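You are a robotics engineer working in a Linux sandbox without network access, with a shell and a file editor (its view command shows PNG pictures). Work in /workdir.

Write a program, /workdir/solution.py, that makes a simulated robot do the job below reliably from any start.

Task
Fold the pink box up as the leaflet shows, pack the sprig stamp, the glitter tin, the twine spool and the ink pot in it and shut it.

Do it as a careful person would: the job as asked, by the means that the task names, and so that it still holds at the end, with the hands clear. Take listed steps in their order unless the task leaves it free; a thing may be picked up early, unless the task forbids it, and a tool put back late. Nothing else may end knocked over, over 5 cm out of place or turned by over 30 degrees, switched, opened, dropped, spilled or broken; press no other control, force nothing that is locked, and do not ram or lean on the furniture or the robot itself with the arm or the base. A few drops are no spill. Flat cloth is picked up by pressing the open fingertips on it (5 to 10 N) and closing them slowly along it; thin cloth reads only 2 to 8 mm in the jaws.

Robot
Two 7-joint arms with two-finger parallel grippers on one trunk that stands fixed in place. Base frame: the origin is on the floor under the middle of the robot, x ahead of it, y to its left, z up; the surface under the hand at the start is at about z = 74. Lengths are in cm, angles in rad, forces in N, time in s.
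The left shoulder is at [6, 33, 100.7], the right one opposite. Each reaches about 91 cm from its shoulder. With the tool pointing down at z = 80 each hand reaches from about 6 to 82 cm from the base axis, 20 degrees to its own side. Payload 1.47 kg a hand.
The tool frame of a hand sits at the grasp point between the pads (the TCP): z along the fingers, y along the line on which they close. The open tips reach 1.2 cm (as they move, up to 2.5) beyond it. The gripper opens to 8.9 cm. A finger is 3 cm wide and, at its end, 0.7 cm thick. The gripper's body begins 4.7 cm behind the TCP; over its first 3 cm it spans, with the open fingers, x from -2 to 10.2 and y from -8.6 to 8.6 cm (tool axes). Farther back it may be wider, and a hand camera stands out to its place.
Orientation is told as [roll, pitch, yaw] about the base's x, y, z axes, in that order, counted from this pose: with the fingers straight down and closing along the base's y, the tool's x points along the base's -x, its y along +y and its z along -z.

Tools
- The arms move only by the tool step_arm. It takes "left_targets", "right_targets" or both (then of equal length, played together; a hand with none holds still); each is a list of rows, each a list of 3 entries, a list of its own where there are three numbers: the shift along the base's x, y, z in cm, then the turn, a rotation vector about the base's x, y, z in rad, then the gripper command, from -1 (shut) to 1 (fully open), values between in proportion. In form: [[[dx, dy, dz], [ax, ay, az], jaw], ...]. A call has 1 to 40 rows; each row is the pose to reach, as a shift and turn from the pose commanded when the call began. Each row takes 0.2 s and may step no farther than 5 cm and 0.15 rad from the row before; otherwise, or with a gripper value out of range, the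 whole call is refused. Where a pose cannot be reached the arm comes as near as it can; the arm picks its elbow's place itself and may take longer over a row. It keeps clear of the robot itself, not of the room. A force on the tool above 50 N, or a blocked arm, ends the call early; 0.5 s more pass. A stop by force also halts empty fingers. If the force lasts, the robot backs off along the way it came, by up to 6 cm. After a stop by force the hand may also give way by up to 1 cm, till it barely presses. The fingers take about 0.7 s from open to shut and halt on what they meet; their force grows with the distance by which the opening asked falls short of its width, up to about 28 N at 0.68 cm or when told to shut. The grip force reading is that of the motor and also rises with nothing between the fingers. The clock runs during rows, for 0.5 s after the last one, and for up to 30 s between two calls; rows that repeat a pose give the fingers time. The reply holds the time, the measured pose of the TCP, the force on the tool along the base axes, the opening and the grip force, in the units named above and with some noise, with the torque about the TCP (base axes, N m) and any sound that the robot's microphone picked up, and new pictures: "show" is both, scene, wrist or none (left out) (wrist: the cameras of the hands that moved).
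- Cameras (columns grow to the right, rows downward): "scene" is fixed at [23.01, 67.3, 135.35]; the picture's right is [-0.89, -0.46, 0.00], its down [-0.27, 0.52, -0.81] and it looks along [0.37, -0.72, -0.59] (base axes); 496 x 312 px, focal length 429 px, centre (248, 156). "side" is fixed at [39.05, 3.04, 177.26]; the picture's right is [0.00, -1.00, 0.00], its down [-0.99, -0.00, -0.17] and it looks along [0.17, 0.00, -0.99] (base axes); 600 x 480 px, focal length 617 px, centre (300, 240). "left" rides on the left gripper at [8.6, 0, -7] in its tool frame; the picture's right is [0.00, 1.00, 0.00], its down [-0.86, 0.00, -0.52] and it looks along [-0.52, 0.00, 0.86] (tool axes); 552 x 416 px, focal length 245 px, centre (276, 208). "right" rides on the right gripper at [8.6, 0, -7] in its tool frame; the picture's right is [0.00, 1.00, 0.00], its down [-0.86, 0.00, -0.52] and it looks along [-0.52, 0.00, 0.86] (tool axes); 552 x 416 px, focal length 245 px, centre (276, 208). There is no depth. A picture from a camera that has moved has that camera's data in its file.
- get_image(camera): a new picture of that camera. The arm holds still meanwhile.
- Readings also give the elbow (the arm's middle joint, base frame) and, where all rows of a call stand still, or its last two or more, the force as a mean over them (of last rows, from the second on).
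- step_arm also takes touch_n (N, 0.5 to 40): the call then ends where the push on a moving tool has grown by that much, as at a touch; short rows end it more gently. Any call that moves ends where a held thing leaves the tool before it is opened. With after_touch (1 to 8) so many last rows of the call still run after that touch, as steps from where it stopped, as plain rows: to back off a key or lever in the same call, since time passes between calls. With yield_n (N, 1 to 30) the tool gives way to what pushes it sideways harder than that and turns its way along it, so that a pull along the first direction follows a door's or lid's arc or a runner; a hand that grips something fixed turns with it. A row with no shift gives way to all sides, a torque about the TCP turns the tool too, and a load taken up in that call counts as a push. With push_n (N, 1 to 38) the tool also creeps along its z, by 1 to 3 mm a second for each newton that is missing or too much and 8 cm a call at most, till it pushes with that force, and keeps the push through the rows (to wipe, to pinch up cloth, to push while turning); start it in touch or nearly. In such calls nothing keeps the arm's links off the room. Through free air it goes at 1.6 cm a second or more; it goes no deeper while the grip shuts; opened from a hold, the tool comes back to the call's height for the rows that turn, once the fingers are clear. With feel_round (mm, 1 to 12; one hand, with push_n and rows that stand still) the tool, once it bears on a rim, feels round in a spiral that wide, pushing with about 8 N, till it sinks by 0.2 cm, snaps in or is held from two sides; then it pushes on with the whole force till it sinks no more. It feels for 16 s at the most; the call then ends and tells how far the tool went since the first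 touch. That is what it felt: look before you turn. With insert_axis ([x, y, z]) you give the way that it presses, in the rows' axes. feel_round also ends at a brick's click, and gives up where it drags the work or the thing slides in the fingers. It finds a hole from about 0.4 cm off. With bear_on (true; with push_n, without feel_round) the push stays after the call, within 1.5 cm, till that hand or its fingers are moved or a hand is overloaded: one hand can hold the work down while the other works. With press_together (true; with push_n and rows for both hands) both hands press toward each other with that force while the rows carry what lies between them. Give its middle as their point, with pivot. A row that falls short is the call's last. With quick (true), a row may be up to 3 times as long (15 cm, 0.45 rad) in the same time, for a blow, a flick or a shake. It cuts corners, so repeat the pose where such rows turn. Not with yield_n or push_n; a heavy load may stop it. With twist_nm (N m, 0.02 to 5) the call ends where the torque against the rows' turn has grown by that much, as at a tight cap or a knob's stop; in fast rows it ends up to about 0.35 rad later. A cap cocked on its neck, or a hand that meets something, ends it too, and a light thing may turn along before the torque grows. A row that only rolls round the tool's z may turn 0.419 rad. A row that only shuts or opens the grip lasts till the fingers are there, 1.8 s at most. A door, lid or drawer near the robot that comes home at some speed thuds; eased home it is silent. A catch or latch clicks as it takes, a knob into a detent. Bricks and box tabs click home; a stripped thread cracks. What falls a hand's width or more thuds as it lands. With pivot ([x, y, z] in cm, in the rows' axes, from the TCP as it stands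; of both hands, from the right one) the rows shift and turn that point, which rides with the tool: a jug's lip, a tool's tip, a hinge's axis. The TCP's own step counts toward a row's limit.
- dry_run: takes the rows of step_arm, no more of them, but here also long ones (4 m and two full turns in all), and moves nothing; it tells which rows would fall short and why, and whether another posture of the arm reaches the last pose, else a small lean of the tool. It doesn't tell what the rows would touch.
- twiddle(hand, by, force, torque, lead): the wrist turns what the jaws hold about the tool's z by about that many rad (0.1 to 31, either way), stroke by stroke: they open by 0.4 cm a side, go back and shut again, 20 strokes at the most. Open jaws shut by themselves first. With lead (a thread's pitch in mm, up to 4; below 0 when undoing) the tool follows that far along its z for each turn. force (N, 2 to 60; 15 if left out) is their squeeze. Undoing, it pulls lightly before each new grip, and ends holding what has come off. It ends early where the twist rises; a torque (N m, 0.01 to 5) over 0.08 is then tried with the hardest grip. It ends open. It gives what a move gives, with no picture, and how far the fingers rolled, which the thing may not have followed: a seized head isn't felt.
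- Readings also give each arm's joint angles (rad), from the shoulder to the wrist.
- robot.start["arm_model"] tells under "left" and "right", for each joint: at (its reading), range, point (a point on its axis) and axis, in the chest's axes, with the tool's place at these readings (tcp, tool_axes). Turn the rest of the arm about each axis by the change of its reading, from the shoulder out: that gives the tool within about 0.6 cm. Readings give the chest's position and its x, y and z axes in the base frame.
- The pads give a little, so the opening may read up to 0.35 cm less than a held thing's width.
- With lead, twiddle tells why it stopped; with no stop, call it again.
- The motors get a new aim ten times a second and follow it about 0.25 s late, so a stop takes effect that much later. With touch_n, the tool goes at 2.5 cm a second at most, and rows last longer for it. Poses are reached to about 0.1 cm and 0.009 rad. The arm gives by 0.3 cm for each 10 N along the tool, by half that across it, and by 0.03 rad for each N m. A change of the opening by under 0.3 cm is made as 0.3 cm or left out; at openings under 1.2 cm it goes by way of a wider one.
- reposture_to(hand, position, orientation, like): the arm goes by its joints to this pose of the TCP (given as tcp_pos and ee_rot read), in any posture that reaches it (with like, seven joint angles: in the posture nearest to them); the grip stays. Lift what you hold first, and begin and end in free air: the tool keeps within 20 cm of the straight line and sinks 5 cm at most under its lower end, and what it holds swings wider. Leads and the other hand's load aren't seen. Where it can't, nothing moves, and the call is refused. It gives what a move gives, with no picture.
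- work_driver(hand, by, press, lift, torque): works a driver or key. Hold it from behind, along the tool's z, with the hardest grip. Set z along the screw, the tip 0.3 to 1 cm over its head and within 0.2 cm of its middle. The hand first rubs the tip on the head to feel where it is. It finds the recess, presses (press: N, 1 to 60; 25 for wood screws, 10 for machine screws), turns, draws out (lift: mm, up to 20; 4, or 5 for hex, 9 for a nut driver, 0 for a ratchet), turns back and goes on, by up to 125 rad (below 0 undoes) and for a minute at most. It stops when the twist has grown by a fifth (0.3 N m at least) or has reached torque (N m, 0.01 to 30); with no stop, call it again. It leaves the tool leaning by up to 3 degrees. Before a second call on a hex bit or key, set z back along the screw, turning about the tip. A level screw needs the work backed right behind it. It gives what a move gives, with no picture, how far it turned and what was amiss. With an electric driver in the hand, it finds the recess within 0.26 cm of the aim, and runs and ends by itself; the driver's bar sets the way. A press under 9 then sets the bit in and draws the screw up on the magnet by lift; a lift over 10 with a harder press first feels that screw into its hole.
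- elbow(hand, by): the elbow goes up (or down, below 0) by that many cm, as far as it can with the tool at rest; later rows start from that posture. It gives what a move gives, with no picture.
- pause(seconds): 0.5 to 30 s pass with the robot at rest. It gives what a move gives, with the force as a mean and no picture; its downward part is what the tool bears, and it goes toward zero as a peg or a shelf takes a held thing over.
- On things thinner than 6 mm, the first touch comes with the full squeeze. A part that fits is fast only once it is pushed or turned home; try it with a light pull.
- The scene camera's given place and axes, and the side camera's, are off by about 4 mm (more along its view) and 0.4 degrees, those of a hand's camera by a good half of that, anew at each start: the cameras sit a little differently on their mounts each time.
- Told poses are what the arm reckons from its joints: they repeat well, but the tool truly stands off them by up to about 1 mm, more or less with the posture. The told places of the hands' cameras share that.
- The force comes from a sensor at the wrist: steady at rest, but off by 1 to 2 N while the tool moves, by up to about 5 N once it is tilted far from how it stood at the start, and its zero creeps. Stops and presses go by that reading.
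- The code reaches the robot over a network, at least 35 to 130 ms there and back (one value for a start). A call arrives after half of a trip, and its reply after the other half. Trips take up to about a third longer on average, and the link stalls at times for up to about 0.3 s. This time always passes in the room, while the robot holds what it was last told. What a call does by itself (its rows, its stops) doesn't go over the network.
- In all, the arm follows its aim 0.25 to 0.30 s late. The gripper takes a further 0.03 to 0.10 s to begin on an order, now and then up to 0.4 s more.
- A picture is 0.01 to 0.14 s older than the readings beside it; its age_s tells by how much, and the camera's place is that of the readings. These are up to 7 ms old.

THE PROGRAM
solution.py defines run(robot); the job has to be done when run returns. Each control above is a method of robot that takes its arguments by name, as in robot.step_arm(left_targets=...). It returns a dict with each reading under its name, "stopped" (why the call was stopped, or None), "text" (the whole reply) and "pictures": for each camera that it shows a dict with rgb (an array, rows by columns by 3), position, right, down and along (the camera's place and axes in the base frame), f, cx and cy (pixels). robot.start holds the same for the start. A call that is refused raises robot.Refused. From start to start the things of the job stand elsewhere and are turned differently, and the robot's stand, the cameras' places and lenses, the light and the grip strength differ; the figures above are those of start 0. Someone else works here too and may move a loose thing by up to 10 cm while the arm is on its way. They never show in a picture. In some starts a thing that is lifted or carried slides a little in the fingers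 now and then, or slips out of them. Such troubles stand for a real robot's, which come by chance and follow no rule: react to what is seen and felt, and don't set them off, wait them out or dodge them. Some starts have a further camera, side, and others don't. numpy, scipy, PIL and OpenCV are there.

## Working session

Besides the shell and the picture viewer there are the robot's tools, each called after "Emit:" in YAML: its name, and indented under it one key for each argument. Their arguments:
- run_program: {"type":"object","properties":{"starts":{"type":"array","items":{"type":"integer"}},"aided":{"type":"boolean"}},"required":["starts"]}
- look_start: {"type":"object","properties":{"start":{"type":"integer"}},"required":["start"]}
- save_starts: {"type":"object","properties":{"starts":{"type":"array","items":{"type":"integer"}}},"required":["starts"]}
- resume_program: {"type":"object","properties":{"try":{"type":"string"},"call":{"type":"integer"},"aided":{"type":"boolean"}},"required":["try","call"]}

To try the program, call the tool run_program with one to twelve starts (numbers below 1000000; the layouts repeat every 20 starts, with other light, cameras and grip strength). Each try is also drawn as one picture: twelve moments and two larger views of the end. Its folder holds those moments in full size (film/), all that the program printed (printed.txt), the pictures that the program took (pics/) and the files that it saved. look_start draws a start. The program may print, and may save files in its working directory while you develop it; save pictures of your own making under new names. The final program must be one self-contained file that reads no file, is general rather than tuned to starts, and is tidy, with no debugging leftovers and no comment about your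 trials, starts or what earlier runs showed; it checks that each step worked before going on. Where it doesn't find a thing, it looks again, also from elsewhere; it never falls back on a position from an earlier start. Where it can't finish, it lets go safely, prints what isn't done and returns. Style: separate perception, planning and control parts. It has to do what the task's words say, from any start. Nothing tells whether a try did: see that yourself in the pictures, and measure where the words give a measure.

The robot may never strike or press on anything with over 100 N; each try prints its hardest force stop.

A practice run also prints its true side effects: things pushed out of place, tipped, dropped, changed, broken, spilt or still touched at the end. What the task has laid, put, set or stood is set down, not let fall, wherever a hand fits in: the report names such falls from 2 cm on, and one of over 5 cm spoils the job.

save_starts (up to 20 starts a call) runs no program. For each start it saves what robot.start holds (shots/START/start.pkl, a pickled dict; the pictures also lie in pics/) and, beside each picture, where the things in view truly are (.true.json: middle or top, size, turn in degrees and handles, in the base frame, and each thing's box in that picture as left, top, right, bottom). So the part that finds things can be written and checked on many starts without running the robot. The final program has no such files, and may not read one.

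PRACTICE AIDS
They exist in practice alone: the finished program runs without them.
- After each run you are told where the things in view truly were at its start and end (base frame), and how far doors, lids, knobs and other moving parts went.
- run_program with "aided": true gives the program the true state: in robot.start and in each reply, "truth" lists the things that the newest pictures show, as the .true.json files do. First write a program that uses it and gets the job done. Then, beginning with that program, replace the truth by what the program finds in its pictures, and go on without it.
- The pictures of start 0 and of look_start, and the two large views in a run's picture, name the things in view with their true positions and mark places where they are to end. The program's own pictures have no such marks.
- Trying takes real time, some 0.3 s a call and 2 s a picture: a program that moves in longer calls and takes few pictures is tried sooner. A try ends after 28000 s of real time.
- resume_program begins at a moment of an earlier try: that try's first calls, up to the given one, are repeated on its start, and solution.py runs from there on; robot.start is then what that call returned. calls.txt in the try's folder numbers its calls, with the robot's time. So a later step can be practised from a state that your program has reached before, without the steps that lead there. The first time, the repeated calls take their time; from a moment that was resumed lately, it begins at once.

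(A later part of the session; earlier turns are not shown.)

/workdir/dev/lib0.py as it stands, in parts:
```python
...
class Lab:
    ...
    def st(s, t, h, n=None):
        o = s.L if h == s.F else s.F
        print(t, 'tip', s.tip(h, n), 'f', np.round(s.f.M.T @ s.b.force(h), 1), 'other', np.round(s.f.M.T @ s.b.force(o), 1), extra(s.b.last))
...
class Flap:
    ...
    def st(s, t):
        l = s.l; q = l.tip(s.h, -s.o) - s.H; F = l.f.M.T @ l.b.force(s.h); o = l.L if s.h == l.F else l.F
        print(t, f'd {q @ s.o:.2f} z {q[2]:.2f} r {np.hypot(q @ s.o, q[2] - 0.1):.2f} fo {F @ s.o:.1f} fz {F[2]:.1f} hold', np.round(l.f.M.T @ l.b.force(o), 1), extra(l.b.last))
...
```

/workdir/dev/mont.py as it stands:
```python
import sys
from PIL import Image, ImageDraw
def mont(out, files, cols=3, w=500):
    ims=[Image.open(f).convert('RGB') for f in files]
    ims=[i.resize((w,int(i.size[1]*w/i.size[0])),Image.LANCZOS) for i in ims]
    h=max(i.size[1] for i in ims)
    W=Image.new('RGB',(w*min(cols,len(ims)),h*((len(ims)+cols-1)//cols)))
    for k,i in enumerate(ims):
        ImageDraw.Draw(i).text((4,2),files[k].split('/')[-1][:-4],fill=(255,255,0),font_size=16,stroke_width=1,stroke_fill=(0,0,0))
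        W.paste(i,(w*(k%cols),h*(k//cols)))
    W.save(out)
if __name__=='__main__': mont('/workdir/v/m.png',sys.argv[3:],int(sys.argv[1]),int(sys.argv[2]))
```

View /workdir/v/m.png

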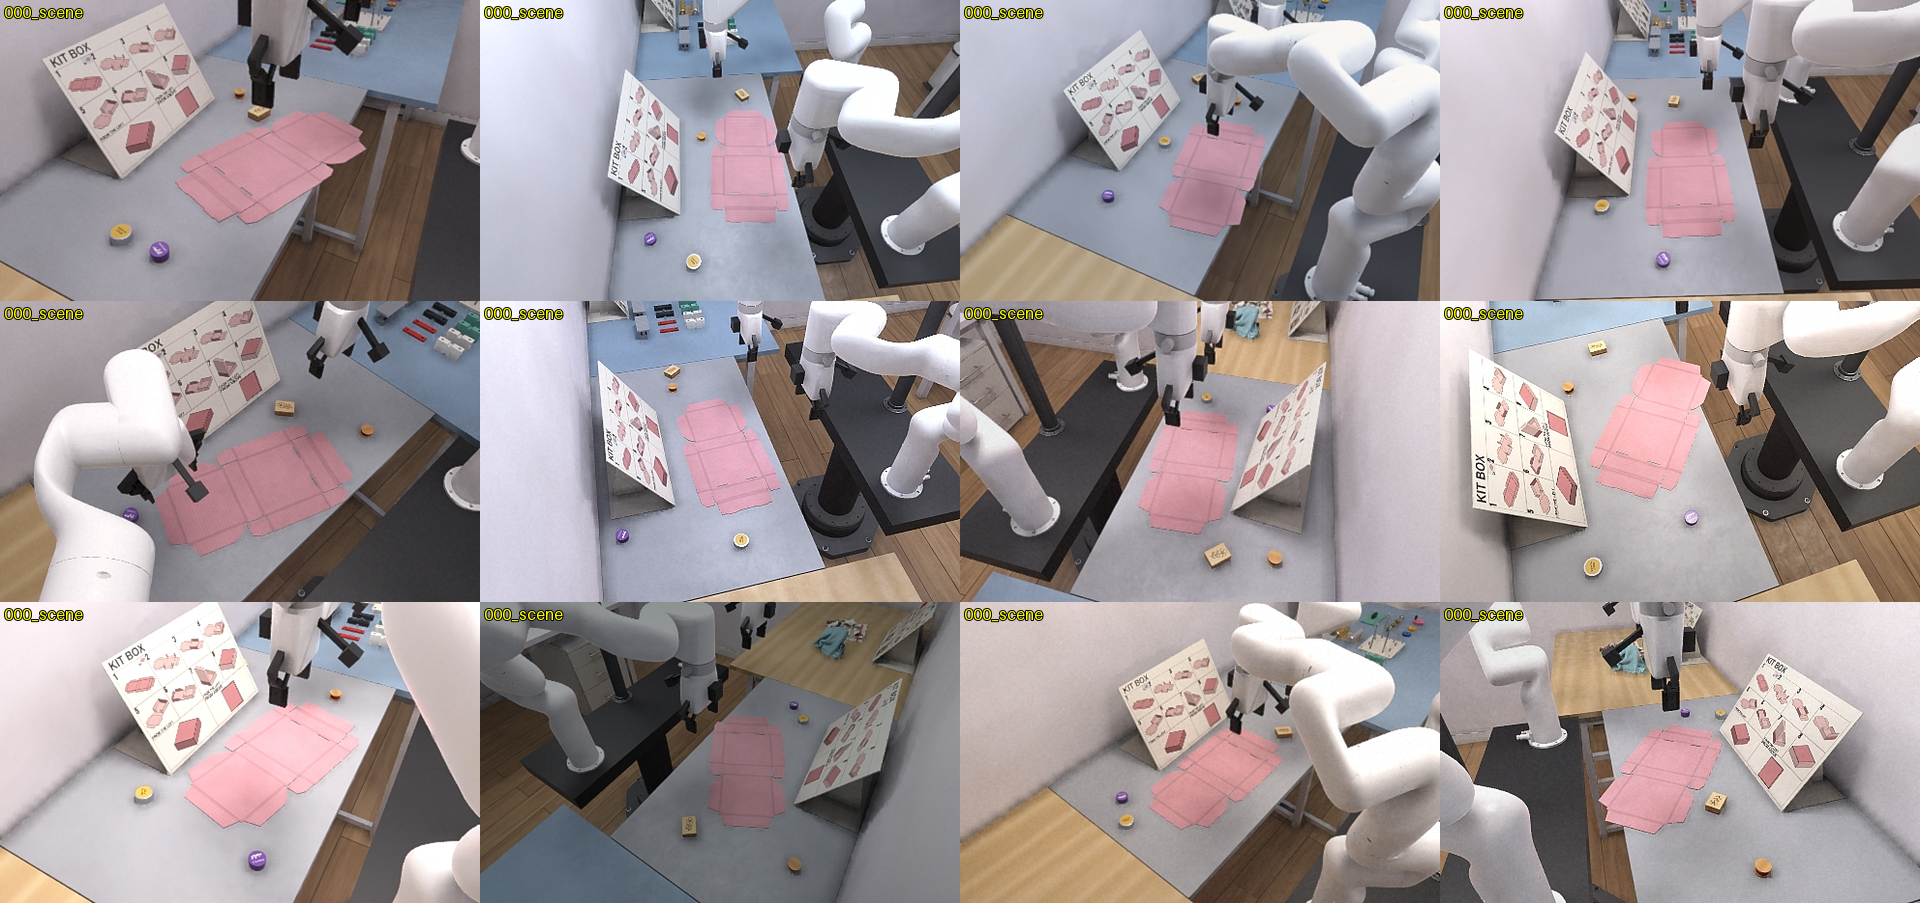

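```bash
cd /workdir; cat > dev/layouts.py <<'E'
import json,glob,numpy as np,pickle
for s in range(20):
    T={}
    for f in glob.glob(f'shots/{s}/pics/*.true.json'):
        for t in json.load(open(f))['things']: T[t['name']]=t
    b=T['pink box']; st=pickle.load(open(f'shots/{s}/start.pkl','rb'))
    print(s,'box',b['centre'][:2],b['yaw'],'|',' '.join(f"{n.split()[1][:3]}{T[n]['centre'][:2]}" for n in ('sprig stamp','glitter tin','twine spool','ink pot') if n in T),list(st['pictures'])[3:], np.round(st['left_tcp_pos']),np.round(st['right_tcp_pos']))
print([n for n in T])
E
python3 dev/layouts.py; python3 dev/mont.py 4 480 $(for s in 0 1 3 5 9 10; do echo shots/$s/pics/000_left.png shots/$s/pics/000_right.png; done); cp v/m.png v/m2.png
```

```text
0 box [54.3, -2.1] 157.0 | sta[63.8, -23.6] tin[68.3, 29.3] spo[73.9, -31.1] pot[59.1, 29.6] ['side'] [ 43.  17. 108.] [ 41. -21. 108.]
1 box [50.2, 6.5] 174.0 | sta[46.7, -33.4] tin[70.8, 35.1] spo[65.7, -11.8] pot[83.6, 27.0] ['side'] [ 44.  23. 104.] [ 59. -25.  98.]
2 box [45.3, 9.8] -165.0 | sta[57.6, -39.5] tin[73.2, 34.6] spo[66.6, -26.3] pot[49.7, 40.0] ['side'] [ 42.  21. 108.] [ 45. -10.  98.]
3 box [48.9, 0.7] 9.0 | sta[74.0, -37.1] tin[68.0, 3.6] spo[54.7, -28.9] pot[71.4, 31.8] ['side'] [44. 13. 99.] [ 43. -18. 105.]
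4 box [46.2, 12.5] 180.0 | sta[50.7, -25.9] tin[54.2, 34.6] spo[60.2, -28.7] pot[51.9, 42.0] ['side'] [ 45.  35. 104.] [ 38. -10. 107.]
5 box [51.8, 15.5] -179.0 | sta[55.8, -28.5] tin[77.4, 23.5] spo[73.5, -31.7] pot[59.2, 40.3] ['side'] [ 39.  25. 106.] [ 45. -10.  98.]
6 box [43.4, 7.6] 167.0 | sta[51.2, -28.5] tin[33.1, 27.0] spo[58.2, -26.9] pot[66.3, 33.3] ['side'] [ 48.  24. 101.] [ 45. -12.  98.]
7 box [39.0, -2.5] 173.0 | sta[56.5, 0.8] tin[60.8, 34.0] spo[52.6, -20.1] pot[45.7, 31.7] ['side'] [44. 30. 98.] [ 37. -11. 108.]
8 box [46.4, 11.1] 143.0 | sta[60.8, -29.8] tin[74.5, 34.5] spo[45.4, -23.0] pot[60.5, 29.6] ['side'] [ 47.  25. 102.] [ 38. -10. 108.]
9 box [41.5, 0.2] -19.0 | sta[55.9, -16.9] tin[78.2, 25.5] spo[34.7, -27.8] pot[57.9, 34.9] ['side'] [ 46.  27. 100.] [ 44. -15. 104.]
10 box [56.8, 12.9] -177.0 | sta[67.4, -38.0] tin[60.8, 41.2] spo[68.7, -28.4] pot[93.1, 31.7] ['side'] [ 40.  24. 108.] [ 44. -14.  99.]
11 box [52.7, 14.3] -164.0 | sta[50.0, -22.8] tin[67.6, 40.5] spo[59.0, -23.0] pot[69.3, 21.2] ['side'] [ 39.  25. 107.] [ 44. -15. 104.]
12 box [41.0, 4.2] -175.0 | sta[56.5, -31.7] tin[38.3, 29.3] spo[70.1, -28.7] pot[63.0, 28.6] ['side'] [ 43.  16. 102.] [ 43. -16. 107.]
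13 box [59.0, 4.8] 144.0 | sta[65.7, -34.3] tin[80.9, 36.6] spo[77.8, -20.0] pot[54.8, 32.2] ['side'] [ 42.  20. 103.] [ 43. -16. 103.]
14 box [39.6, 3.2] 167.0 | sta[57.0, -10.3] tin[49.1, 38.8] spo[49.8, -32.1] pot[70.4, 30.8] ['side'] [ 41.  22. 106.] [ 43. -17. 101.]
15 box [43.3, -9.5] -15.0 | sta[73.8, -35.5] tin[65.5, 24.0] spo[40.3, -34.8] pot[34.9, 27.0] ['side'] [ 37.  12. 107.] [ 46. -26.  98.]
16 box [51.3, 2.7] -151.0 | sta[53.0, -34.4] tin[62.7, 27.7] spo[82.8, -28.2] pot[56.0, 34.1] ['side'] [ 42.  19. 107.] [ 47. -17. 101.]
17 box [44.1, 12.4] -176.0 | sta[42.3, -30.4] tin[69.9, 36.5] spo[63.1, -19.6] pot[54.5, 39.3] ['side'] [ 42.  20. 106.] [ 38. -10. 107.]
18 box [56.9, 2.7] -1.0 | sta[51.1, -21.6] tin[64.2, 42.8] spo[60.4, -42.9] pot[72.1, 37.4] ['side'] [ 43.  17. 108.] [ 45. -13. 102.]
19 box [44.8, 11.2] 145.0 | sta[49.5, -13.6] tin[68.2, 31.0] spo[52.0, -34.6] pot[55.8, 35.9] ['side'] [ 40.  23. 108.] [ 37. -14. 108.]
['pink box', 'sprig stamp', 'pink box inside', 'glitter tin', 'twine spool', 'ink pot', 'pink box left lid wing', 'pink box right front ear', 'pink box right side', 'pink box lid', 'pink box lid flap', 'pink box front wall', 'pink box wall top', 'pink box inner wall', 'pink box left back ear', 'pink box back wall']
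```

View /workdir/v/m2.png

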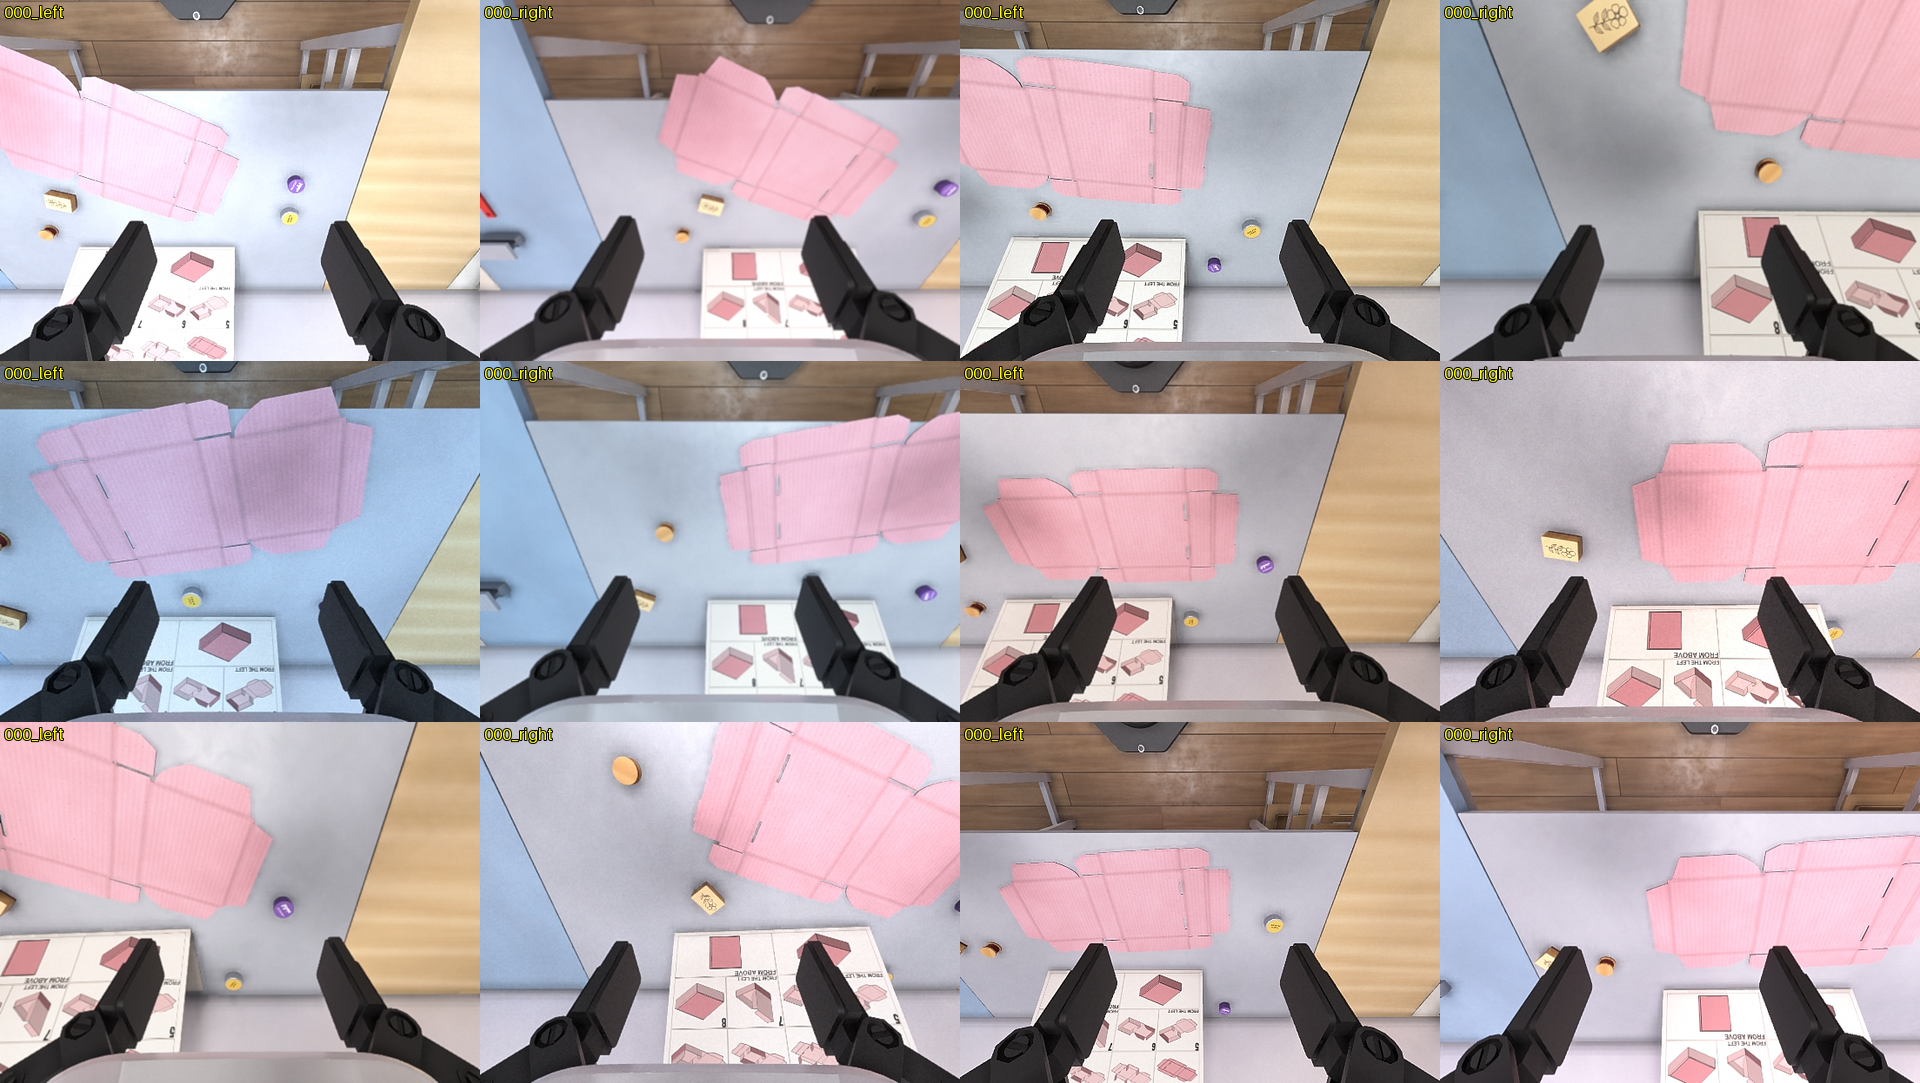

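```bash
cd /workdir; mkdir -p src; cat > dev/colstat.py <<'E'
import json,glob,numpy as np,pickle,cv2
np.set_printoptions(precision=2,suppress=True,linewidth=200)
sizes=set()
rows={}
for s in range(20):
    T={}
    for f in glob.glob(f'shots/{s}/pics/*.true.json'):
        for t in json.load(open(f))['things']: T[t['name']]=t
    sizes|={(n,tuple(t['size'])) for n,t in T.items() if 'size' in t}
    st=pickle.load(open(f'shots/{s}/start.pkl','rb'))
    for cam in ('left','right','scene'):
        p=st['pictures'][cam]; im=np.asarray(p['rgb'],np.float32); ax=np.array([p['right'],p['down'],p['along']]).T
        def px(P):
            q=(np.atleast_2d(P)-p['position'])@ax; return q[:,:2]/q[:,2:]*p['f']+[p['cx']-.5,p['cy']-.5]
        def col(P):
            u=np.round(px(P)).astype(int); ok=(u[:,0]>=0)&(u[:,1]>=0)&(u[:,0]<im.shape[1])&(u[:,1]<im.shape[0]*(.6 if cam!='scene' else 1))
            return im[u[ok,1],u[ok,0]]
        b=np.array(T['pink box']['centre'])
        g=np.array([[x,y,74] for x in np.arange(b[0]-8,b[0]+14,1.) for y in np.arange(-46,46,1.)])
        c=col(g); pk=np.log((c[:,0]+8)*(c[:,2]+8)/(c[:,1]+8)**2)
        tb=np.median(c[np.abs(pk)<.13],0)
        c=col(b+np.array([[x,y,0] for x in range(-6,7) for y in range(-6,7)]))
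        if len(c)<20: continue
        pc=np.median(c,0)
        f=lambda c:np.log((c[0]+8)*(c[2]+8)/(c[1]+8)**2)
        if cam!='scene' : print(s,cam,'f %.0f'%p['f'],'table',tb,'%.2f'%f(tb),'pink',pc,'%.2f'%f(pc), 'ratio',pc/tb)
print(sizes)
print(st['chest position'], st['arm_model']['left']['point'], st['arm_model']['left']['tcp'], st['arm_model']['left']['range'])
print([pickle.load(open(f'shots/{s}/start.pkl','rb'))['chest position'] for s in range(0,20,3)])
E
python3 dev/colstat.py
```

```text
0 left f 245 table [228. 237. 254.] 0.03 pink [255. 235. 255.] 0.16 ratio [1.12 0.99 1.  ]
0 right f 245 table [208. 205. 216.] 0.06 pink [252. 197. 213.] 0.31 ratio [1.21 0.96 0.99]
1 left f 245 table [182. 189. 198.] 0.01 pink [245. 193. 206.] 0.29 ratio [1.35 1.02 1.04]
1 right f 245 table [161. 162. 166.] 0.02 pink [245. 187. 196.] 0.31 ratio [1.52 1.15 1.18]
2 left f 245 table [186. 193. 208.] 0.04 pink [255. 208. 227.] 0.28 ratio [1.37 1.08 1.09]
2 right f 245 table [161. 157. 162.] 0.05 pink [219. 163. 172.] 0.33 ratio [1.36 1.04 1.06]
3 left f 245 table [166. 196. 230.] -0.00 pink [204. 182. 219.] 0.29 ratio [1.23 0.93 0.95]
3 right f 245 table [185. 200. 218.] 0.01 pink [243. 199. 221.] 0.29 ratio [1.31 1.   1.01]
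4 left f 245 table [168. 163. 164.] 0.03 pink [227. 170. 174.] 0.30 ratio [1.35 1.04 1.06]
4 right f 245 table [188. 187. 198.] 0.06 pink [248. 191. 208.] 0.33 ratio [1.32 1.02 1.05]
5 left f 245 table [185. 179. 186.] 0.07 pink [242. 185. 195.] 0.31 ratio [1.31 1.03 1.05]
5 right f 245 table [199. 192. 200.] 0.07 pink [255. 201. 214.] 0.29 ratio [1.28 1.05 1.07]
6 left f 245 table [162. 153. 157.] 0.08 pink [238. 168. 175.] 0.37 ratio [1.47 1.1  1.11]
6 right f 245 table [174. 169. 178.] 0.08 pink [248. 179. 193.] 0.39 ratio [1.43 1.06 1.08]
7 left f 245 table [194. 200. 218.] 0.05 pink [245. 186. 207.] 0.37 ratio [1.26 0.93 0.95]
7 right f 245 table [173. 179. 194.] 0.04 pink [232. 175. 193.] 0.36 ratio [1.34 0.98 0.99]
8 left f 245 table [176.5 175.  183. ] 0.05 pink [237. 184. 196.] 0.30 ratio [1.34 1.05 1.07]
8 right f 245 table [178. 174. 178.] 0.04 pink [223. 173. 180.] 0.28 ratio [1.25 0.99 1.01]
9 left f 245 table [190. 188. 197.] 0.06 pink [250.5 194.  205. ] 0.30 ratio [1.32 1.03 1.04]
9 right f 245 table [192. 191. 203.] 0.06 pink [255. 207. 225.] 0.28 ratio [1.33 1.08 1.11]
10 left f 245 table [193. 190. 201.] 0.07 pink [242. 187. 202.] 0.32 ratio [1.25 0.98 1.  ]
10 right f 245 table [215. 208. 223.] 0.10 pink [255. 210. 229.] 0.27 ratio [1.19 1.01 1.03]
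11 left f 245 table [199.  194.5 197. ] 0.03 pink [243. 191. 198.] 0.27 ratio [1.22 0.98 1.01]
11 right f 245 table [197. 195. 198.] 0.02 pink [252. 198. 205.] 0.27 ratio [1.28 1.02 1.04]
12 left f 245 table [231. 228. 239.] 0.06 pink [255. 241. 253.] 0.10 ratio [1.1  1.06 1.06]
12 right f 245 table [181. 178. 186.] 0.06 pink [255. 202. 215.] 0.29 ratio [1.41 1.13 1.16]
13 left f 245 table [159. 156. 159.] 0.04 pink [192. 149. 155.] 0.28 ratio [1.21 0.96 0.97]
13 right f 245 table [176. 180. 180.] -0.02 pink [217. 175. 177.] 0.22 ratio [1.23 0.97 0.98]
14 left f 245 table [178. 178. 181.] 0.02 pink [241. 189. 196.] 0.27 ratio [1.35 1.06 1.08]
14 right f 245 table [184. 180. 179.] 0.02 pink [255. 207. 210.] 0.22 ratio [1.39 1.15 1.17]
15 left f 245 table [233. 226. 226.] 0.03 pink [255. 228. 232.] 0.13 ratio [1.09 1.01 1.03]
15 right f 245 table [152. 151. 156.] 0.04 pink [222. 176. 185.] 0.27 ratio [1.46 1.17 1.19]
16 left f 245 table [208. 203. 213.] 0.07 pink [255. 202. 217.] 0.29 ratio [1.23 1.   1.02]
16 right f 245 table [186. 190. 199.] 0.02 pink [248. 196. 210.] 0.29 ratio [1.33 1.03 1.06]
17 left f 245 table [173. 179. 202.] 0.08 pink [230. 176. 203.] 0.39 ratio [1.33 0.98 1.  ]
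17 right f 245 table [184. 191. 215.] 0.08 pink [247. 189. 219.] 0.40 ratio [1.34 0.99 1.02]
18 left f 245 table [206. 205. 208.] 0.02 pink [255. 205. 211.] 0.24 ratio [1.24 1.   1.01]
18 right f 245 table [220. 220. 224.] 0.02 pink [255. 218. 227.] 0.19 ratio [1.16 0.99 1.01]
19 left f 245 table [213. 217. 226.] 0.02 pink [255. 224. 237.] 0.18 ratio [1.2  1.03 1.05]
19 right f 245 table [186.5 182.  187. ] 0.05 pink [244. 188. 196.] 0.29 ratio [1.31 1.03 1.05]
{('twine spool', (3.4, 3.4, 2.0)), ('pink box', (17.3, 16.3, 0.3)), ('pink box inside', (14.6, 12.6)), ('sprig stamp', (4.0, 5.5, 2.2)), ('ink pot', (3.6, 3.6, 2.1)), ('glitter tin', (4.3, 4.3, 2.0))}
[-0.0, -0.0, 100.7] [[6.0, 33.0, 0.0], [6.0, 33.0, 0.0], [0.3, 48.46, 24.23], [4.57, 46.44, 26.52], [33.84, 27.84, 32.02], [33.84, 27.84, 32.02], [39.91, 23.3, 22.31]] [39.92, 23.33, 7.33] [[-3.05433, 3.05433], [-2.02458, 2.05949], [-3.05433, 3.05433], [-0.05236, 3.15905], [-3.05433, 3.05433], [-1.65806, 3.10669], [-3.05433, 3.05433]]
[[0.01, 0.01, 100.7], [-0.01, -0.01, 100.71], [-0.02, 0.02, 100.7], [-0.0, 0.01, 100.7], [-0.0, 0.03, 100.71], [-0.02, -0.02, 100.71], [0.02, 0.01, 100.7]]
```

```bash
cd /workdir; cat > dev/t1.py <<'E'
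import numpy as np,cv2
from PIL import Image
out=[]
for s in (12,15,0,19):
    im=np.asarray(Image.open(f'shots/{s}/pics/000_left.png').convert('RGB'),np.float32)
    d=cv2.GaussianBlur(im[...,0]-im[...,1],(0,0),0.8)
    e=np.clip(d*4+80,0,255)[...,None].repeat(3,2)
    out.append(np.vstack([im,e]))
Image.fromarray(np.hstack(out).astype(np.uint8)).resize((1900,716)).save('v/m.png')
E
python3 dev/t1.py
```

```text
(no output)
```

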